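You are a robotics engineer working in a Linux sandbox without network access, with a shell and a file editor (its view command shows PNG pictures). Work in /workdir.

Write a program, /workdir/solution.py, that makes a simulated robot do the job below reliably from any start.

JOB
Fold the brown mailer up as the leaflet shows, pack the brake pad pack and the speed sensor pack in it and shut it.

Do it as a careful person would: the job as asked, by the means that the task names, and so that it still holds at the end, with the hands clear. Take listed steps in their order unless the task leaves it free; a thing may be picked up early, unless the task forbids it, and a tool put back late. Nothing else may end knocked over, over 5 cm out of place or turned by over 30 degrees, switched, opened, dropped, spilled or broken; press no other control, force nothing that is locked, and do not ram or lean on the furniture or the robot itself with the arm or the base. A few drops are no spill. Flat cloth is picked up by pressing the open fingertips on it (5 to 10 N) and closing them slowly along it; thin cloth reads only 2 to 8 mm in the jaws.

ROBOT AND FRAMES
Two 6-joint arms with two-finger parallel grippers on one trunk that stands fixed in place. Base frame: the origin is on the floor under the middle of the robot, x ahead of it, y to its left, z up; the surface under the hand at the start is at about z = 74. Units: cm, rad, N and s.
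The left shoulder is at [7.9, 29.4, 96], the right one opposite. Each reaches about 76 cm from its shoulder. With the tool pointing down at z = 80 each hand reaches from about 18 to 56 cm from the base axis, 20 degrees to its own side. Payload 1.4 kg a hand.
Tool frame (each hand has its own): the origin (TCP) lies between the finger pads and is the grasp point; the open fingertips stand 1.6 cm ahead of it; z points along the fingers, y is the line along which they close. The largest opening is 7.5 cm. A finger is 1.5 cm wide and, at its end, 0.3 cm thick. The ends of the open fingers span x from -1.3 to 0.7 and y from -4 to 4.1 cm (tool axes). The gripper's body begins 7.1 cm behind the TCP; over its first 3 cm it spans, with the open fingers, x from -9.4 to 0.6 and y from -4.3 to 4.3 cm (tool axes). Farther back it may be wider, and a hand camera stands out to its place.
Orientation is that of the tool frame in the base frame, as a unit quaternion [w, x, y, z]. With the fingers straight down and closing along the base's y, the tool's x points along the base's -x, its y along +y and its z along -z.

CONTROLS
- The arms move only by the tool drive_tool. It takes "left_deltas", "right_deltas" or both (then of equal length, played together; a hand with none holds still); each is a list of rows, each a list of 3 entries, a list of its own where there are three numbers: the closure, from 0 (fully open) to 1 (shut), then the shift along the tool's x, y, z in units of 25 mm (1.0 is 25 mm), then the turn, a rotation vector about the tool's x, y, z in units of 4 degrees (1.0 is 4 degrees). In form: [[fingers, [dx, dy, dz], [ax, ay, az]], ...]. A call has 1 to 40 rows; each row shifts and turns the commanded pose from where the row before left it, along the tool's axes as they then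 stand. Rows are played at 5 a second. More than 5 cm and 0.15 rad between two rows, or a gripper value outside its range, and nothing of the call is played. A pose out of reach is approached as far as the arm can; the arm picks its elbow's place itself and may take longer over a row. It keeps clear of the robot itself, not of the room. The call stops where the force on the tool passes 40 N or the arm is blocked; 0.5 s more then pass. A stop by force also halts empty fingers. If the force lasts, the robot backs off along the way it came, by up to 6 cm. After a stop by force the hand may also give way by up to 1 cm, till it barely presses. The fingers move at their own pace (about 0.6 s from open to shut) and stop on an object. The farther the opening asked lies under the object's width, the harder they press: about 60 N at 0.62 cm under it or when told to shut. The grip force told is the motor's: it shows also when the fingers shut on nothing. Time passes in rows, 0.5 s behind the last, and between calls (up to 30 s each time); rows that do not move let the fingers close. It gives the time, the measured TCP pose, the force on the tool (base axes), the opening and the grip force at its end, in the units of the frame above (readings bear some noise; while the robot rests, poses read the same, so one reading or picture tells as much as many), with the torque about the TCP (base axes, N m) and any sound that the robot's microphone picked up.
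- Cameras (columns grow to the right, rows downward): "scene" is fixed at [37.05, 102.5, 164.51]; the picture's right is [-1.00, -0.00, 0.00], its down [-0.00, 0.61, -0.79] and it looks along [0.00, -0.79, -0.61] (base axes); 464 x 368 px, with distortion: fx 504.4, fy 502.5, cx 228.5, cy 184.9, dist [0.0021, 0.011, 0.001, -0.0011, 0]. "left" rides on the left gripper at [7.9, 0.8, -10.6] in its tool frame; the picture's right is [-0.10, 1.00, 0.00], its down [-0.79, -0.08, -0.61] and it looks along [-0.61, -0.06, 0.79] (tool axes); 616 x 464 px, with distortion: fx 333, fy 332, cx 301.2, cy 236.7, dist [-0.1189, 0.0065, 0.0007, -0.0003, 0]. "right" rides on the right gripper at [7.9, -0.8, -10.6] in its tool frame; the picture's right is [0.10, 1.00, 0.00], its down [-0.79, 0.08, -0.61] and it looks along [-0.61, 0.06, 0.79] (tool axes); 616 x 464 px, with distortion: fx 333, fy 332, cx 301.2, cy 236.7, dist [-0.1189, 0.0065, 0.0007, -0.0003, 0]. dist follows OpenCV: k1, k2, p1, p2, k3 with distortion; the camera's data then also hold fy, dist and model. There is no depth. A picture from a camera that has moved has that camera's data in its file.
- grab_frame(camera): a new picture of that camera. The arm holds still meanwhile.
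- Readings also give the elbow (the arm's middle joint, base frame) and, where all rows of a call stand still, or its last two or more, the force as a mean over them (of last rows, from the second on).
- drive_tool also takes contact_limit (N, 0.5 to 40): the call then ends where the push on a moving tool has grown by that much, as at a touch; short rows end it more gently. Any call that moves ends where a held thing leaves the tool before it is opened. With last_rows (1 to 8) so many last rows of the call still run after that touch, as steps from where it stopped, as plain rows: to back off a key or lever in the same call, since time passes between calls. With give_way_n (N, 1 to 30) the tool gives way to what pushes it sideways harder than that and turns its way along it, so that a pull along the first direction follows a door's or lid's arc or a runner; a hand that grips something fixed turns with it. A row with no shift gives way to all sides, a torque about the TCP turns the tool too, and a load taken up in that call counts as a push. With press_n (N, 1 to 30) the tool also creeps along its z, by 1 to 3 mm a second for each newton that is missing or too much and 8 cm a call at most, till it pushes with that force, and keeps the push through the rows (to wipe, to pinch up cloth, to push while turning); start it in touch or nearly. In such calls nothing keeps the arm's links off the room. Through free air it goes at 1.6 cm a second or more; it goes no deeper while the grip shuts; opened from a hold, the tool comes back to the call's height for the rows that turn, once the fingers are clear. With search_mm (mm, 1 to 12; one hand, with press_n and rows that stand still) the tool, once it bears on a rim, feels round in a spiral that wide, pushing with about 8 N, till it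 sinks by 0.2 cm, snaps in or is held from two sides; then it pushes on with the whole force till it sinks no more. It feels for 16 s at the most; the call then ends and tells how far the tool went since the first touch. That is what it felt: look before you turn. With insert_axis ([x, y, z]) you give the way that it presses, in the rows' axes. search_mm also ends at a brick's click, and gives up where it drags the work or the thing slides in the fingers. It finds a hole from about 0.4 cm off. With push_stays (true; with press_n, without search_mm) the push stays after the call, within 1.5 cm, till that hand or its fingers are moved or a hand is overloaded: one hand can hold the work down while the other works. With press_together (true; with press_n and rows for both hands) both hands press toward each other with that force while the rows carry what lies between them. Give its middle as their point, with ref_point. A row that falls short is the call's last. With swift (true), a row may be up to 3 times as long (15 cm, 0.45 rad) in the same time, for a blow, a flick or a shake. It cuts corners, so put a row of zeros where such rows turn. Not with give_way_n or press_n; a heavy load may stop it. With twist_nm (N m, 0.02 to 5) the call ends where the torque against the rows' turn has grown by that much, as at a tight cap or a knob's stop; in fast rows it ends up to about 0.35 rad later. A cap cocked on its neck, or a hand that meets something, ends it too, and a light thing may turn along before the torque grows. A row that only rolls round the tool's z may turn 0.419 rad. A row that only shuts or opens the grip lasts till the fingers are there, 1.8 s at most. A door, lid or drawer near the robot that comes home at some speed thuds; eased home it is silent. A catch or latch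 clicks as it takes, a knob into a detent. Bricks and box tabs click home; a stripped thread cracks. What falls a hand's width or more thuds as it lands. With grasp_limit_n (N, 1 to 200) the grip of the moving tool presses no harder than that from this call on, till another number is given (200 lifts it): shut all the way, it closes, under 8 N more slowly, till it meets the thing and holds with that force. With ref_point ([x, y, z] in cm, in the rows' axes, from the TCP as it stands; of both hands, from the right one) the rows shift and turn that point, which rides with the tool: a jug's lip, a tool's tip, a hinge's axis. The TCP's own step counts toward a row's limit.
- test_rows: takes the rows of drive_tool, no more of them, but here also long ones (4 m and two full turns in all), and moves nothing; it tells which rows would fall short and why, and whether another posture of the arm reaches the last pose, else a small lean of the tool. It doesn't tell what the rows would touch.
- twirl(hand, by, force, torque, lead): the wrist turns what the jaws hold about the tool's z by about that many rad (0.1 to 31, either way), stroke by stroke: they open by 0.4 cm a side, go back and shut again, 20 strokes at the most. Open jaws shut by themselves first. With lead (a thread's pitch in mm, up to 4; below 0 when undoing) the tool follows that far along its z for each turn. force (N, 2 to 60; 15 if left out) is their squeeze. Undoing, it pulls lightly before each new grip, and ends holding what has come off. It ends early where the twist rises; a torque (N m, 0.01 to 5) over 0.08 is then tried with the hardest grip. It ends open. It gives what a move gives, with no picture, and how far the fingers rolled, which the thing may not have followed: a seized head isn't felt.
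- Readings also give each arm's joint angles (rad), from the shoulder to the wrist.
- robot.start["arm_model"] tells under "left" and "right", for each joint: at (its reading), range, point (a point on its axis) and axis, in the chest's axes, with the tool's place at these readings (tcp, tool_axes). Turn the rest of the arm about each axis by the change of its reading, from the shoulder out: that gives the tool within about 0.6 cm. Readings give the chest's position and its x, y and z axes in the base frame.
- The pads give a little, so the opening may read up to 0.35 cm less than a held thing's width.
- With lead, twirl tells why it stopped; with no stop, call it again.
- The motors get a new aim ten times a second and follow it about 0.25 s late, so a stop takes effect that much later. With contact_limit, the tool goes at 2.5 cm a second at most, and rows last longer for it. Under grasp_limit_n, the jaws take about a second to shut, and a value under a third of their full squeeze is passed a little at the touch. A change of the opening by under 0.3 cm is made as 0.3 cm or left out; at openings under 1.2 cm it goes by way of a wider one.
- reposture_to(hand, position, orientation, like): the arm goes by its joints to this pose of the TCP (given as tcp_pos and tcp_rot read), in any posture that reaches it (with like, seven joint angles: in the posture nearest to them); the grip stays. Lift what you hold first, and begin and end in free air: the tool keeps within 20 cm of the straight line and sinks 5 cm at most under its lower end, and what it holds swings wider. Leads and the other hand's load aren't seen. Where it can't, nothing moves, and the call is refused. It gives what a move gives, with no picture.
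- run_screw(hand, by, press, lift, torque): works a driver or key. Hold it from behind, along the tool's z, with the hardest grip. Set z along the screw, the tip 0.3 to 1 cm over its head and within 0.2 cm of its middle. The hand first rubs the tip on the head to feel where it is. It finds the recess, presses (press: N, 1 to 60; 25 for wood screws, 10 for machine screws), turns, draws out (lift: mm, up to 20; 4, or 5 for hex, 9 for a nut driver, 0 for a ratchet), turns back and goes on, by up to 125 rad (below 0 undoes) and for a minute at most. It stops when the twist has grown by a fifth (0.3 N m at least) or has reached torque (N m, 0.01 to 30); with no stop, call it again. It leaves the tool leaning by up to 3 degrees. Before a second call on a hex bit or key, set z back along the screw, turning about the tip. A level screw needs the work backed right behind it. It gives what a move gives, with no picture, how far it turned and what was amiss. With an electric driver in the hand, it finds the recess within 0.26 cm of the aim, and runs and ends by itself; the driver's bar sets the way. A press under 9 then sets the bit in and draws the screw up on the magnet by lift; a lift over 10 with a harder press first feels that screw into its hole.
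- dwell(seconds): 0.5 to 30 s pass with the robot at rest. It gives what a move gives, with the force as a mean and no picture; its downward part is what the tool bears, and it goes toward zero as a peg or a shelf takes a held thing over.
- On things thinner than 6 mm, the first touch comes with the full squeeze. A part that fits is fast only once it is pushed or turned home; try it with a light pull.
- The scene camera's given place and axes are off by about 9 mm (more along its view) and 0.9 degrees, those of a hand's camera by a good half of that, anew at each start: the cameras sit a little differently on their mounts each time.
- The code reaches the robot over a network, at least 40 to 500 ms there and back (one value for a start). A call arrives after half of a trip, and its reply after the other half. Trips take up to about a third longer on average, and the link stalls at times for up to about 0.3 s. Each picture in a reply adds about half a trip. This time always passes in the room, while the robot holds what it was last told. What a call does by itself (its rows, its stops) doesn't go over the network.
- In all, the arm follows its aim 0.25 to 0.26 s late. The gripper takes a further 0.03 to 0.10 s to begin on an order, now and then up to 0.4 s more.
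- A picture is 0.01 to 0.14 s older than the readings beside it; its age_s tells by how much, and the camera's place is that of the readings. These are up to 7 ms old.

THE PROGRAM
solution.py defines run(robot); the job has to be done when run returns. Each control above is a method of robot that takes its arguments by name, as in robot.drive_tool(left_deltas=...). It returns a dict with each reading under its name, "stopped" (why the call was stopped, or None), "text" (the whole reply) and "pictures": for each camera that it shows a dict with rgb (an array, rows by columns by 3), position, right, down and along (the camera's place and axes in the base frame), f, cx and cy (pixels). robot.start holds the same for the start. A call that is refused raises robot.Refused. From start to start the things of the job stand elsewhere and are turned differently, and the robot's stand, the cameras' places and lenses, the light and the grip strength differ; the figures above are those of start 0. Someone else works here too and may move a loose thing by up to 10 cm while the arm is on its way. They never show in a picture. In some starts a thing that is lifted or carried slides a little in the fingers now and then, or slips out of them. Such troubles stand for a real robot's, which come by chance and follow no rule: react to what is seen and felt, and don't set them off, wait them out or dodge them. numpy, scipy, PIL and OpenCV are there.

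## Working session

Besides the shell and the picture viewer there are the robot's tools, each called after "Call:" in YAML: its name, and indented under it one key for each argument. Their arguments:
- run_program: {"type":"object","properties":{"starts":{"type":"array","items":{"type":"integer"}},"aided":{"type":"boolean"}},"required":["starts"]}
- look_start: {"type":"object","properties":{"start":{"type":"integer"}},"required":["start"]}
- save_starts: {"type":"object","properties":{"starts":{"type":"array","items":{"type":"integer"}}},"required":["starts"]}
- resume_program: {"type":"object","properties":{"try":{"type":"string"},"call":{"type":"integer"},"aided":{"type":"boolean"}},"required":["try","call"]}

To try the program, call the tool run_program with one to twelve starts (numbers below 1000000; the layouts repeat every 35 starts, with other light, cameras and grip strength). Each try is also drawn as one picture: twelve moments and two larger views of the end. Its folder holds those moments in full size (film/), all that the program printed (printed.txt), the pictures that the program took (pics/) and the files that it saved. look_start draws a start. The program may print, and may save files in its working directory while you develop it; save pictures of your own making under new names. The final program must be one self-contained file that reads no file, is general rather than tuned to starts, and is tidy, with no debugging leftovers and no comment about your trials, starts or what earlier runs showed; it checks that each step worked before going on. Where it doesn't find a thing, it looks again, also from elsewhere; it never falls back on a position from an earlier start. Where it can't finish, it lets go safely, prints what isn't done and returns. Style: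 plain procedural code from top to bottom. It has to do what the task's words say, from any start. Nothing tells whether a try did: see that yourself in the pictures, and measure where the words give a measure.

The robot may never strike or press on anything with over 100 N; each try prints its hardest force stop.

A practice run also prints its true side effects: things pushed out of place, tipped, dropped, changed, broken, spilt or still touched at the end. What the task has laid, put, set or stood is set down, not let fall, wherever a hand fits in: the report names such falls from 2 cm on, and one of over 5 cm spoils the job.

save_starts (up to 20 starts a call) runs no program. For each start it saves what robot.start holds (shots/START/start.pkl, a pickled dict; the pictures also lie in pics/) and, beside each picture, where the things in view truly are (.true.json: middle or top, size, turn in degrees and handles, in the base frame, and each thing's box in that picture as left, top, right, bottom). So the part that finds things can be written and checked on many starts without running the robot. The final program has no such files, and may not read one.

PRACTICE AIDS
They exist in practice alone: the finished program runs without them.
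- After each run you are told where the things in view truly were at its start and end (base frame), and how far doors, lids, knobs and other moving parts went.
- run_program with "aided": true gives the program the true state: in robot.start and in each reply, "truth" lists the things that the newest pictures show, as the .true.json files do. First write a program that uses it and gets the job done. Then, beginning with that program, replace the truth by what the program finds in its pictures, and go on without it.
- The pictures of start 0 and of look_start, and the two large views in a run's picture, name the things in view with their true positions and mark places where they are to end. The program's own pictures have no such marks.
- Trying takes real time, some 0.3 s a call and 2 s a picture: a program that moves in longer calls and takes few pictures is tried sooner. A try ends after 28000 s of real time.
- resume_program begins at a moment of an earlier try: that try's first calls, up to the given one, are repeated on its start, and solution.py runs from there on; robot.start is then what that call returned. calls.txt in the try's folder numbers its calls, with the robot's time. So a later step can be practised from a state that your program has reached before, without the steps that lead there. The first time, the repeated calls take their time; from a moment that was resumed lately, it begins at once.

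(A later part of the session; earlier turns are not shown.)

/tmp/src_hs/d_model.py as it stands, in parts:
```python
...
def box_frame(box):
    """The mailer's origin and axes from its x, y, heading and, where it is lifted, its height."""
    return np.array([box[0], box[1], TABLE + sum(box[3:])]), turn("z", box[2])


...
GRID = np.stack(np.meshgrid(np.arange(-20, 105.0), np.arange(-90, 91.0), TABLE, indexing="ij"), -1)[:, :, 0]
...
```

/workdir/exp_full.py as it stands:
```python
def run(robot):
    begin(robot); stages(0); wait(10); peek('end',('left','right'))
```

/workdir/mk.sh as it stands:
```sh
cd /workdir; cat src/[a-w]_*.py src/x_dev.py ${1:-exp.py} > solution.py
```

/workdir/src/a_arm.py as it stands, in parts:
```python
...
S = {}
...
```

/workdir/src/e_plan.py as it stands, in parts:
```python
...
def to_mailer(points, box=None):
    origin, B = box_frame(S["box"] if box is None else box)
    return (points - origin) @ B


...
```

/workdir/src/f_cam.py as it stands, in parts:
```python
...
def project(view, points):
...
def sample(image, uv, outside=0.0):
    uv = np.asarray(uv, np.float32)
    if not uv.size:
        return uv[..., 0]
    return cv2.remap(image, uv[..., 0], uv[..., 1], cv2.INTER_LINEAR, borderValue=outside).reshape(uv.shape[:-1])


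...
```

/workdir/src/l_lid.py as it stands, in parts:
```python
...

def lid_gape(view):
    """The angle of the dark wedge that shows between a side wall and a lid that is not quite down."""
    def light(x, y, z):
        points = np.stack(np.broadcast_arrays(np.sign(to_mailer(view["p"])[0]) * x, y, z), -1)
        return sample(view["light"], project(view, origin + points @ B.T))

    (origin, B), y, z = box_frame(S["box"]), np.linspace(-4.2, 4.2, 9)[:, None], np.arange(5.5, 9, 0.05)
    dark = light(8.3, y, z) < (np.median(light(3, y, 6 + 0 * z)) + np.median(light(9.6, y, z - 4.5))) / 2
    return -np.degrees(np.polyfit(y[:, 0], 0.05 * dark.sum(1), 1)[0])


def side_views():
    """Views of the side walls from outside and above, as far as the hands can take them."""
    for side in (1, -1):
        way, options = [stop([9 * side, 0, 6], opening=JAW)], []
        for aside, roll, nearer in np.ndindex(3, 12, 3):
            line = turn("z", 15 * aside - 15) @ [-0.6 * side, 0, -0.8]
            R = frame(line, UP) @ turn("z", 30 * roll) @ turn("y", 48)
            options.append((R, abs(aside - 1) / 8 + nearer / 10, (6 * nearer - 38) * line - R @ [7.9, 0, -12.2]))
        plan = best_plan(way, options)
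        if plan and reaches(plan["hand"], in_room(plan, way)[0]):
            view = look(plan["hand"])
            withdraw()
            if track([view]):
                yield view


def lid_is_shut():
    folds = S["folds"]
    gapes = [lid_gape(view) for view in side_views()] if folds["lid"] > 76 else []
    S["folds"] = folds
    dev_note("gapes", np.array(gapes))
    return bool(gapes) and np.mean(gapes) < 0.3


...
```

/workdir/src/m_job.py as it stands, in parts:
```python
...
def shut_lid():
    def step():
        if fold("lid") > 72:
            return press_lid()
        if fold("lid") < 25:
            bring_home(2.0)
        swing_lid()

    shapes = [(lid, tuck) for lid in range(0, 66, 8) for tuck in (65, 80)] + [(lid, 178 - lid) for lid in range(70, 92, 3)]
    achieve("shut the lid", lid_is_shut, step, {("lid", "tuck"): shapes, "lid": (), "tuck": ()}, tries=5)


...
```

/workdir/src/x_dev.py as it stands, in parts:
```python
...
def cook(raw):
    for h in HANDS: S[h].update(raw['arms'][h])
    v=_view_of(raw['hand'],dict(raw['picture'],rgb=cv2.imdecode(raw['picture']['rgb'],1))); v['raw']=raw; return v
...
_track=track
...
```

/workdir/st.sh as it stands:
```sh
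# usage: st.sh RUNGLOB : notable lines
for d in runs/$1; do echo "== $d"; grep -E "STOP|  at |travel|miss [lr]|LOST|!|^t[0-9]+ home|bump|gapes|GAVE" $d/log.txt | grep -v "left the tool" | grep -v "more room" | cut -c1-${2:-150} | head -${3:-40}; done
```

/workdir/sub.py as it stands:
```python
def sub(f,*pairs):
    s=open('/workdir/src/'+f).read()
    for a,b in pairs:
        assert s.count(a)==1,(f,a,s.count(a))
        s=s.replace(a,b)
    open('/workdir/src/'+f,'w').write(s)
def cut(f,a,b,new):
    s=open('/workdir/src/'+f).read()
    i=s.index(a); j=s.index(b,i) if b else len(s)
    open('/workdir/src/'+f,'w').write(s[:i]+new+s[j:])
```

```bash
cd /workdir && grep -v "before settle" runs/170_start64/log.txt | cut -c1-130 | sed -n '/^t1652/,$p' | grep -v " tip " | head -30; cat > t9.py <<'E'
import glob,pickle,sys
exec(compile(''.join(open(f).read() for f in sorted(glob.glob('/workdir/src/[a-w]_*.py'))+['/workdir/src/x_dev.py']),'all','exec'))
print=_print
def load(f):
    d=pickle.load(open(f,'rb')); S.clear(); S.update(d['S']); S['reply']={'t':0}; S['inside']=S['apart']=np.full(GRID.shape[:2],99.)
    return d,[cook(r) for r in d['raws']]
ims=[]
for f in sys.argv[1:]:
    d,views=load(f); _track(views); v=views[0]
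    print(f,lid_gape(v),d['T'].get('lid',{}).get('now'))
    o,B=box_frame(S['box']); sg=np.sign(to_mailer(v['p'])[0])
    Y,Z=np.meshgrid(np.arange(-7,7,.025),np.arange(10,3,-.025))
    uv=project(v,o+np.stack([sg*8.3+0*Y,Y,Z],-1)@B.T).astype(np.float32)
    rgb=cv2.imdecode(v['raw']['picture']['rgb'],1)[...,::-1]
    im=cv2.remap(np.ascontiguousarray(rgb),uv[...,0],uv[...,1],1); im=np.clip(im*1.6,0,255).astype(np.uint8)
    for y in np.linspace(-4.2,4.2,9): cv2.circle(im,(int((y+7)*40),int(4.5*40)),2,(0,255,0),-1)
    ims.append(im)
ims+=[0*ims[0]]*(len(ims)%2)
cv2.imwrite('v/a.png',np.vstack([np.hstack(ims[i:i+2]) for i in range(0,len(ims),2)]))
E
python3 t9.py runs/170_start64/obs_0797.pkl runs/170_start64/obs_0800.pkl $(ls runs/166_start78/obs_* | tail -10 | head -2) $(ls runs/166_start69/obs_* | tail -2)
```

```text
t1652  obs821 lr 0.90  [ 38.5  -1.3 -93.4] err[ 0.  -0.9 -0.6] wing-=89/92 lid=81/81 tuck=91/97 
t1652 MARK shut the lid call 821
t1655  obs823 r 0.87  [ 38.5  -1.4 -93.2] err[ 0.  -1.  -0.4] wing-=89/92 tuck=90/97 
t1678  obs828 l 0.77  [ 38.4  -1.3 -93.6] err[-0.  -0.9 -0.7] wing-=88/92 tuck=89/97 
t1678 gapes [8.5 8.3]
t1678 plan left 1.00 [0. 0. 0.] tilt15 az90 
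t1683  obs831 lr 0.89  [ 38.6  -1.2 -93.6] err[ 0.1 -0.8 -1. ] tuck=90/97 wing-=88/92 
t1686   TRUE  [ 38.5  -0.4 -92.7] 
t1688   TRUE  [ 38.5  -0.4 -92.6] lid=85 tuck=94
t1690   TRUE  [ 38.5  -0.4 -92.6] lid=91 tuck=88
t1714   TRUE  [ 38.5  -0.4 -92.6] 
t1716   TRUE  [ 38.5  -0.4 -92.6] 
t1719   TRUE  [ 38.5  -0.4 -92.6] 
t1725  obs848 lr 0.89  [ 38.5  -1.4 -93.4] err[ 0.1 -0.9 -0.8] wing-=88/92 lid=83/91 tuck=91/88 
t1725 MARK shut the lid call 848
t1727  obs850 r 0.86  [ 38.6  -1.  -93.3] err[ 0.1 -0.6 -0.7] wing-=88/92 lid=82/91 
t1751  obs855 l 0.78  [ 38.6  -1.5 -93.6] err[ 0.1 -1.  -1. ] wing-=88/92 lid=82/91 
t1751 gapes [-2.7 -2. ]
t1751 DONE shut_lid front=90 back=91 lid=83 tuck=91 fe+=90 be+=90 wing+=94 outer+=90 top+=82 inner+=98 fe-=90 be-=90 wing-=88 oute
t1751 MARK shut_lid call 855
t1751   TRUE end [ 38.5  -0.4 -92.6] front=89 back=91 lid=91 tuck=88 fe+?=90 be+?=90 wing+=94 outer+=90 top+=82 inner+=97 fe-?=90 
runs/170_start64/obs_0797.pkl -2.091750680636338 91.2
runs/170_start64/obs_0800.pkl 3.7287729524386886 91.2
runs/166_start78/obs_0747.pkl -2.0917506806363386 90.4
runs/166_start78/obs_0752.pkl 3.501408748021694 None
runs/166_start69/obs_0721.pkl -3.410463066254899 90.9
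runs/166_start69/obs_0724.pkl 3.4559359071382962 90.9
```

View /workdir/v/a.png

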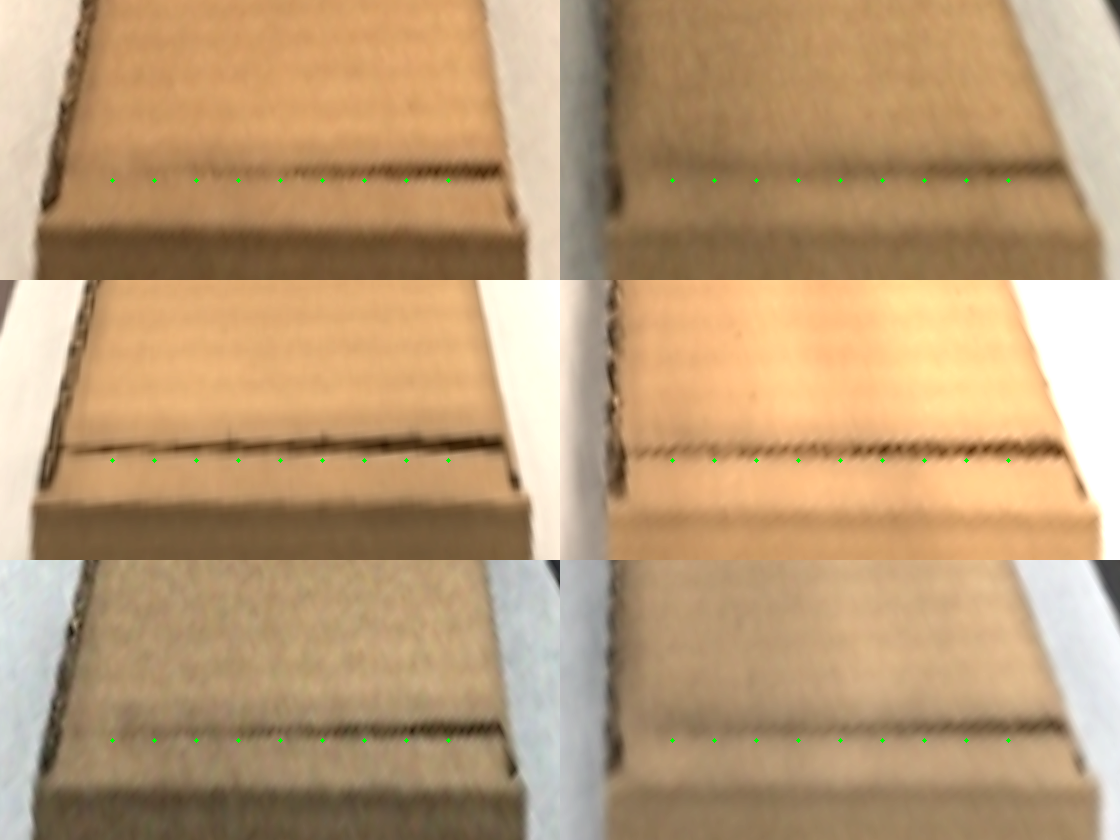

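```bash
cd /workdir && cat > t9.py <<'E'
import glob,pickle,sys,re
exec(compile(''.join(open(f).read() for f in sorted(glob.glob('/workdir/src/[a-w]_*.py'))+['/workdir/src/x_dev.py']),'all','exec'))
print=_print
def load(f):
    d=pickle.load(open(f,'rb')); S.clear(); S.update(d['S']); S['reply']={'t':0}; S['inside']=S['apart']=np.full(GRID.shape[:2],99.)
    return d,[cook(r) for r in d['raws']]
out=[]
for d in sorted(glob.glob('runs/159_*')+glob.glob('runs/16[36]_*')+glob.glob('runs/170_*')+glob.glob('runs/15[0-8]_*')):
    try: L=open(d+'/log.txt').read().split('\n')
    except: continue
    for i,l in enumerate(L):
        if 'gapes [' in l and 'gapes []' not in l:
            j=i-1; fs=[]
            while j>=0 and 'MARK' not in L[j]:
                m=re.search(r' obs(\d+) [lr] ',L[j])
                if m and 'LOST' not in L[j]: fs.insert(0,d+'/obs_%04d.pkl'%int(m[1]))
                j-=1
            for f in fs:
                dd,views=load(f); _track(views); v=views[0]
                T=dd['T']; lid=T.get('lid',{}).get('now')
                out.append(dict(f=f,group=(d,i),lid=lid,box=S['box'].copy(),view={k:v[k] for k in v if k!='raw'},old=lid_gape(v)))
pickle.dump(out,open('gapes.pkl','wb')); print(len(out))
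E
timeout 560 python3 t9.py; sed -n '/^def layered/,/^def paints_in/p' src/f_cam.py
```

```text
121
def layered(picture):
    """A picture as layers of light, yellow and red, with the colour of its brightest part and its camera."""
    image = np.log(cv2.GaussianBlur(np.asarray(picture["rgb"], np.float32), (0, 0), 0.7) + 8)
    layers = np.stack([image.mean(2), image[..., 1] - image[..., 2], image[..., 0] - image[..., 1]])
    coarse = layers[:, ::4, ::4]
    return {"layers": layers, "white": np.median(coarse[:, coarse[0] >= np.percentile(coarse[0], 85)], axis=1),
            "p": np.array(picture["position"]), "R": np.array([picture["right"], picture["down"], picture["along"]]).T,
            "f": picture["f"], "fy": picture.get("fy", picture["f"]), "cx": picture["cx"], "cy": picture["cy"],
            "dist": np.array(picture.get("dist", [0.0] * 5), float)}


def paints_in(light, yellow, red):
```

```bash
cd /workdir && cat > t9.py <<'E'
import glob,pickle,sys,re
exec(compile(''.join(open(f).read() for f in sorted(glob.glob('/workdir/src/[a-w]_*.py'))),'all','exec'))
np.set_printoptions(precision=1,suppress=True,linewidth=200)
D=pickle.load(open('gapes.pkl','rb'))
def m1(view,box,lo=0.08,hi=0.2):
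    (origin,B),y,z=box_frame(box),np.linspace(-4.2,4.2,9)[:,None],np.arange(5.5,9,0.05)
    sg=np.sign(((view['p']-origin)@B)[0])
    light=sample(view['light'],project(view,origin+np.stack(np.broadcast_arrays(sg*8.3,y,z),-1)@B.T))
    ref=np.percentile(light,80,axis=1)[:,None]
    w=0.05*np.clip((ref-light-lo)/(hi-lo),0,1).sum(1)
    return -np.degrees(np.polyfit(y[:,0],w,1)[0])
G={}
for d in D: G.setdefault(d['group'],[]).append(d)
rows=[]
for g,ds in G.items():
    lid=[d['lid'] for d in ds if d['lid'] is not None]
    rows.append((lid[0] if lid else -1,g[0][5:].replace('_start',':'),np.array([d['old'] for d in ds]),np.array([m1(d['view'],d['box']) for d in ds]),np.array([m1(d['view'],d['box'],0.05,0.12) for d in ds])))
for r in sorted(rows,key=lambda r:r[0]): print(*r)
E
python3 t9.py
```

```text
-1 153:35 [-3.   1.5] [-1.9 -1.8] [-1.7 -0.4]
-1 153:36 [-1.7  1. ] [-1.7 -0.8] [-1.3 -0.3]
-1 153:40 [-2.1 -2.9] [-2.6 -4. ] [-1.9 -2.1]
-1 153:41 [-1.5 -2.5] [-4.8 -5.1] [-3.9 -3.9]
-1 153:42 [-3.2 -1.1] [-3.6 -0.2] [-2.7  2.1]
-1 153:45 [5.7 5. ] [4.3 3.7] [4.2 3.3]
-1 159:49 [-2.1 -2.2] [-4.1 -3.5] [-2.5 -1.6]
-1 159:53 [-0.8  2.7] [-2.7 -3.2] [-1.5 -0.5]
-1 159:53 [-0.9  0.3] [-2.8 -2. ] [-1.1 -0.7]
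-1 159:56 [-0.5  0.5] [-4.5 -2. ] [-2.8  1.2]
-1 159:57 [-3.6] [-1.6] [-0.9]
-1 163:43 [-2.  -2.4] [-3.4 -2.7] [-2.4 -0.8]
-1 163:76 [-2.3  0. ] [-3.8 -2.6] [-2.7 -0.4]
-1 166:183 [-2.3  1.4] [-5.1 -2.9] [-3.7 -0.2]
-1 166:78 [-3.5  5.2] [-2.9 -0.8] [-1.8  1.4]
-1 166:78 [-3.6  0.5] [-1.8 -3.2] [-1.3 -1.2]
77.8 153:37 [11.6 11.6] [10.4  9.8] [10.   9.5]
78.2 159:49 [11.6 11.2] [10.   8.7] [8.7 7.9]
81.4 170:64 [8.5 8.3] [7.6 6.7] [7.3 6.5]
84.8 153:39 [5.  3.6] [4.5 3.1] [4.1 3. ]
86.0 159:56 [3.1 3.4] [2.9 2.6] [2.2 2.4]
86.0 166:183 [2.9 5. ] [1.7 2.3] [0.7 2.1]
86.2 159:53 [2.8 2.7] [1.9 2.2] [1.5 2.1]
86.2 166:118 [1.8] [1.8] [1.]
87.1 166:69 [1.6 0.9] [0.9 1.1] [0.3 1.1]
87.3 163:76 [1.7 2.2] [1.1 0.3] [ 0.3 -0.7]
87.7 163:62 [1.5 1.1] [0.4 0.7] [-0.5  0.9]
88.2 163:43 [0.8 2.7] [0.1 0.2] [-0.8 -0.1]
88.3 166:65 [0.8 0.3] [ 0.1 -0.1] [-0.5 -0.1]
88.5 153:46 [1.5 1.5] [0.6 0.3] [0.3 0. ]
88.6 153:38 [0.5 0.3] [-0.   0.1] [-0.3  0.8]
89.5 159:58 [-0.2 -0.4] [-1.1 -0.8] [-1.4 -0.5]
89.5 166:166 [-0.  -0.2] [-0.3 -1.6] [-0.1 -2.1]
89.7 152:96 [0.1] [-0.6] [-0.5]
89.9 159:54 [-1.4 -0.9] [-1.  -1.4] [-1.1 -1.1]
90.0 159:52 [-0.8 -0.9] [-0.6 -1.4] [-0.5 -1.3]
90.2 163:60 [-1.5 -1. ] [-1.  -1.2] [-1.  -0.5]
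90.3 163:66 [-3.  -1.7] [-2.1 -3.1] [-1.3 -2.7]
90.4 159:55 [-3.1 -0.6] [-1.9 -2.7] [-1.7 -3.2]
90.4 166:78 [-2.1  3.5] [-2.  -0.6] [-2.3  0.4]
90.7 163:59 [-3.1  0.3] [-3.2 -3.9] [-3.2 -2.2]
90.7 163:63 [-3.7 -1.5] [-2.9 -4.2] [-3.  -4.1]
90.8 159:51 [-3.8 -2.5] [-3.  -2.5] [-2.6 -1. ]
90.8 166:67 [-3.3 -3.2] [-2.6 -1.7] [-1.3 -0.5]
90.8 166:71 [-3.4 -3.5] [-2.3 -5.8] [-2.3 -5. ]
90.9 152:103 [-3.2 -3.3] [-1.6 -2. ] [-0.5 -1.1]
90.9 159:47 [-2.8 -2.4] [-2.9 -1.9] [-2.1 -0.3]
90.9 166:69 [-3.4  3.5] [-2.4 -1.7] [-1.5  0.1]
91.0 151:68 [-3.3 -3.6] [-4.  -2.6] [-2.2 -2.3]
91.0 153:46 [-3.2 -3. ] [-2.2 -2.6] [-1.3 -1.4]
91.0 163:173 [-1.5 -2.1] [-2.2 -2.6] [-1.1 -2.2]
91.1 159:50 [-2.8 -3.7] [-3.5 -2.2] [-2.4 -0. ]
91.1 163:131 [-2.7] [-3.6] [-1.]
91.2 153:37 [-2.8 -1.5] [-4.3 -1.9] [-2.9 -0.6]
91.2 153:38 [-3.4  2.9] [-3.3 -1.8] [-2.1  0.7]
91.2 153:45 [-3.  -4.9] [-5.8 -3.5] [-5.2 -2. ]
91.2 163:62 [-2.7 -3.7] [-4.1 -2.7] [-2.9 -0.9]
91.2 166:65 [-2.7  1.4] [-3.4 -3.1] [-1.7 -1.1]
91.2 166:70 [-2.5 -3.1] [-3.8 -3.2] [-2.7 -1.5]
91.2 170:64 [-2.1  3.7] [-3.3 -1.5] [-2.3  0.1]
91.3 166:118 [-3.2] [-2.1] [0.7]
91.4 153:39 [-2.9 -5. ] [-4.1 -5.5] [-3.  -3.1]
91.4 170:64 [-2.7 -2. ] [-3.9 -4. ] [-1.9 -1.8]
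```

```bash
cd /workdir && python3 - <<'E'
exec(open('/workdir/sub.py').read())
cut('l_lid.py','def lid_gape(','def side_views','''def lid_gape(view):
    """The angle of the dark wedge that shows between a side wall and a lid that is not quite down; below 0 when it is."""
    (origin, B), y, z = box_frame(S["box"]), np.linspace(-4.2, 4.2, 9)[:, None], np.arange(5.5, 9, 0.05)
    points = np.stack(np.broadcast_arrays(8.3 * np.sign(to_mailer(view["p"])[0]), y, z), -1)
    light = sample(view["light"], project(view, origin + points @ B.T))
    dark = np.interp(np.percentile(light, 80, axis=1)[:, None] - light, [0.08, 0.2], [0, 1])
    return -np.degrees(np.polyfit(y[:, 0], 0.05 * dark.sum(1), 1)[0])


''')
sub('l_lid.py',('np.mean(gapes) < 0.3','np.mean(gapes) < -0.2'))
sub('m_job.py',('"lid": (), "tuck": ()}, tries=5)','"lid": (), "tuck": ()}, tries=6)'))
E
cp -r src old/src_171; sh st.sh "166_*" 150 14 | cut -c1-150
```

```text
== runs/166_start118
t35  pack brake LOST ([1.4, 56.0, 74.8], -91.0)
t226 miss r 1.34 [ 21.  -4. -22.   7.  -3.  11.] [ 48.  45.  94.  12.  18. -90.]
t427 miss r 2.45 [-13.   5.  39.  13.   5.   9.] [ 48.  49.  75.  19.  -6. -17.]
t433 STOP row 14 (right hand): the arm was blocked (upper arm on something outside) 
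t433   at right [44.   8.8 77.3] [11.2  3.2  3.3] q [ 0.8  0.9  1.4  0.3 -0.1 -0.3] F [-0.2  0.7  1.2] want [  0.    0.  -17.6]  the commanded pose is
t433 bump right [ 84.3  86.4 138.6  27.4 -11.  -28.4]
t433 ! stand the front wall up: the right hand was held up
t442 home [  44.5   20.  -156. ] 0.3172163282121931
t620 home [  48.   12. -123.] 0.3825115098059877
t672 home [ 41.  22. -97.] 0.5040003515831508
t808 home [ 37.5  20.  -60. ] 0.5197616747534689
t920 home [ 39.5  23.  -79. ] 0.7560104915073939
t1042 home [  39.5   25.  -105. ] 0.5453483380327833
t1114 STOP row 35 (right hand): the arm was blocked (forearm on something outside) 
== runs/166_start166
t27  pack brake LOST 
t444 home [  44.5   20.  -156. ] 0.3519281659807478
t542 home [  46.   20. -108.] 0.6484842572893414
t651 home [ 37.5  14.  -82. ] 0.7295769282749721
t755 home [ 37.5  14.  -90. ] 0.8669576917375836
t851 home [  41.   24. -105.] 0.8346470909436337
t922 STOP row 10 (right hand): the force on the tool passed its limit at 40 N (the readin 
t922   at right [37.1  4.9 74.9] [19.6  1.3  0.9] q [ 1.   0.7  2.3 -0.7  0.   1.8] F [0.4 0.8 0.9] want [1.3 4.8 0.6] eadings are from after the stop
t922 ! raise a side wall: the right hand was held up
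t1150 home [ 41.  24. -97.] 0.9410412924630303
t1388 home [ 41.  18. -89.] 0.6037293551080907
t1550 home [  37.5   26.  -122. ] 0.6346230556476852
t1650 gapes []
t1738 gapes [-0.  -0.2]
== runs/166_start183
t562 miss l 1.44 [ -1.  -7. -35.  17.  -2.  11.] [-65.  34. 109.  16.  23. -50.]
t1042 STOP row 5 (right hand): the arm was blocked 
t1042   at right [45.9 -9.3 77. ] [9.1 0.7 3. ] q [ 0.6  0.6  2.1 -0.2 -0.4 -0.4] F [ 0.3 -1.9  1.1] want [  0.   0. -14.] sured one
t1045 STOP row 5 (right hand): the arm was blocked 
t1045   at right [45.7 -9.3 77.1] [9.1 0.6 3.1] q [ 0.6  0.6  2.2 -0.2 -0.4 -0.4] F [ 1.1 -0.3  1.5] want [  0.   0. -14.] sured one
t1484 gapes []
t1605 gapes [2.9 5. ]
t1680 gapes [-2.3  1.4]
== runs/166_start64
t197 miss l 1.55 [  23.   48.   46. -116.   18.  -43.] [-60. -12. 150.   5.  26. -31.]
t541 miss r 1.42 [  4. -23.  59.   9.  17. -20.] [-1. 72. 44. 63. 55. 22.]
t1000 ! pack the brake pad pack: the fingers did not close on the pack
t1009  pack brake LOST ([43.8, 40.7, 74.8], -166.0)
t1393 gapes []
t1403 miss r 1.58 [ -8. -24.  13.  45.   0.  -2.] [43. 46. 39. 74.  2. 48.]
t1494 gapes []
t1588 gapes []
t1679 gapes []
t1773 gapes []
t1848 gapes []
t1848 GAVE UP could not shut the lid
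t1848 ! GAVE UP could not shut the lid
== runs/166_start65
t1390 gapes []
t1525 gapes [0.8 0.3]
t1588 gapes [-2.7  1.4]
== runs/166_start67
t1370 gapes []
t1495 gapes [-3.3 -3.2]
== runs/166_start69
t265 STOP row 23 (left hand): the force on the tool passed its limit at 40 N (the reading 
t265   at left [39.5  3.4 74.8] [3.2 8.7 0.8] q [-0.4  0.8  1.7  0.4 -0.5  0.9] F [-0.3 -0.3  1.4] want [  0.   0. -20.] adings are from after the sto
t934 ! pack the speed sensor pack: the fingers did not close on the pack
t944  pack speed LOST ([34.4, -36.9, 74.8], -19.0)
t1223 gapes []
t1344 gapes [1.6 0.9]
t1405 gapes [-3.4  3.5]
== runs/166_start70
t259 STOP row 23 (right hand): the force on the tool passed its limit at 40 N (the readin 
t259   at right [39.7 -3.5 74.8] [-3.   8.7  0.8] q [ 0.4  0.9  1.7  0.5  0.5 -0.8] F [-0.1 -0.4  1.2] want [  0.   0. -20.] eadings are from after th
t1142 gapes []
t1260 gapes [-2.5 -3.1]
== runs/166_start71
t391 STOP row 23 (right hand): the force on the tool passed its limit at 40 N (the readin 
t391   at right [43.7 -2.9 74.8] [-3.5  8.   0.8] q [ 0.4  1.   1.4  0.6  0.5 -0.8] F [-0.3 -1.5  1.1] want [  0.   0. -20.] eadings are from after th
t1138 ! pack the speed sensor pack: the fingers did not close on the pack
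t1148  pack speed LOST ([38.0, -48.3, 74.8], 160.0)
t1201  pack speed LOST ([38.0, -48.3, 74.8], 160.0)
t1361 miss l 1.45 [ 19.   3.  21.  10. -16.   7.] [-46.  29.  72.  55.  22. -51.]
t1557 gapes []
t1693 gapes [-3.4 -3.5]
== runs/166_start78
t1017 ! pack the brake pad pack: the pack has moved
t1334 gapes []
t1458 gapes [-2.1  3.5]
t1541 gapes [-3.5  5.2]
t1640 gapes [-3.6  0.5]
```

```bash
cd /workdir && sh mk.sh exp_full.py && python3 -c "import ast;ast.parse(open('solution.py').read())"
```

```text
(no output)
```

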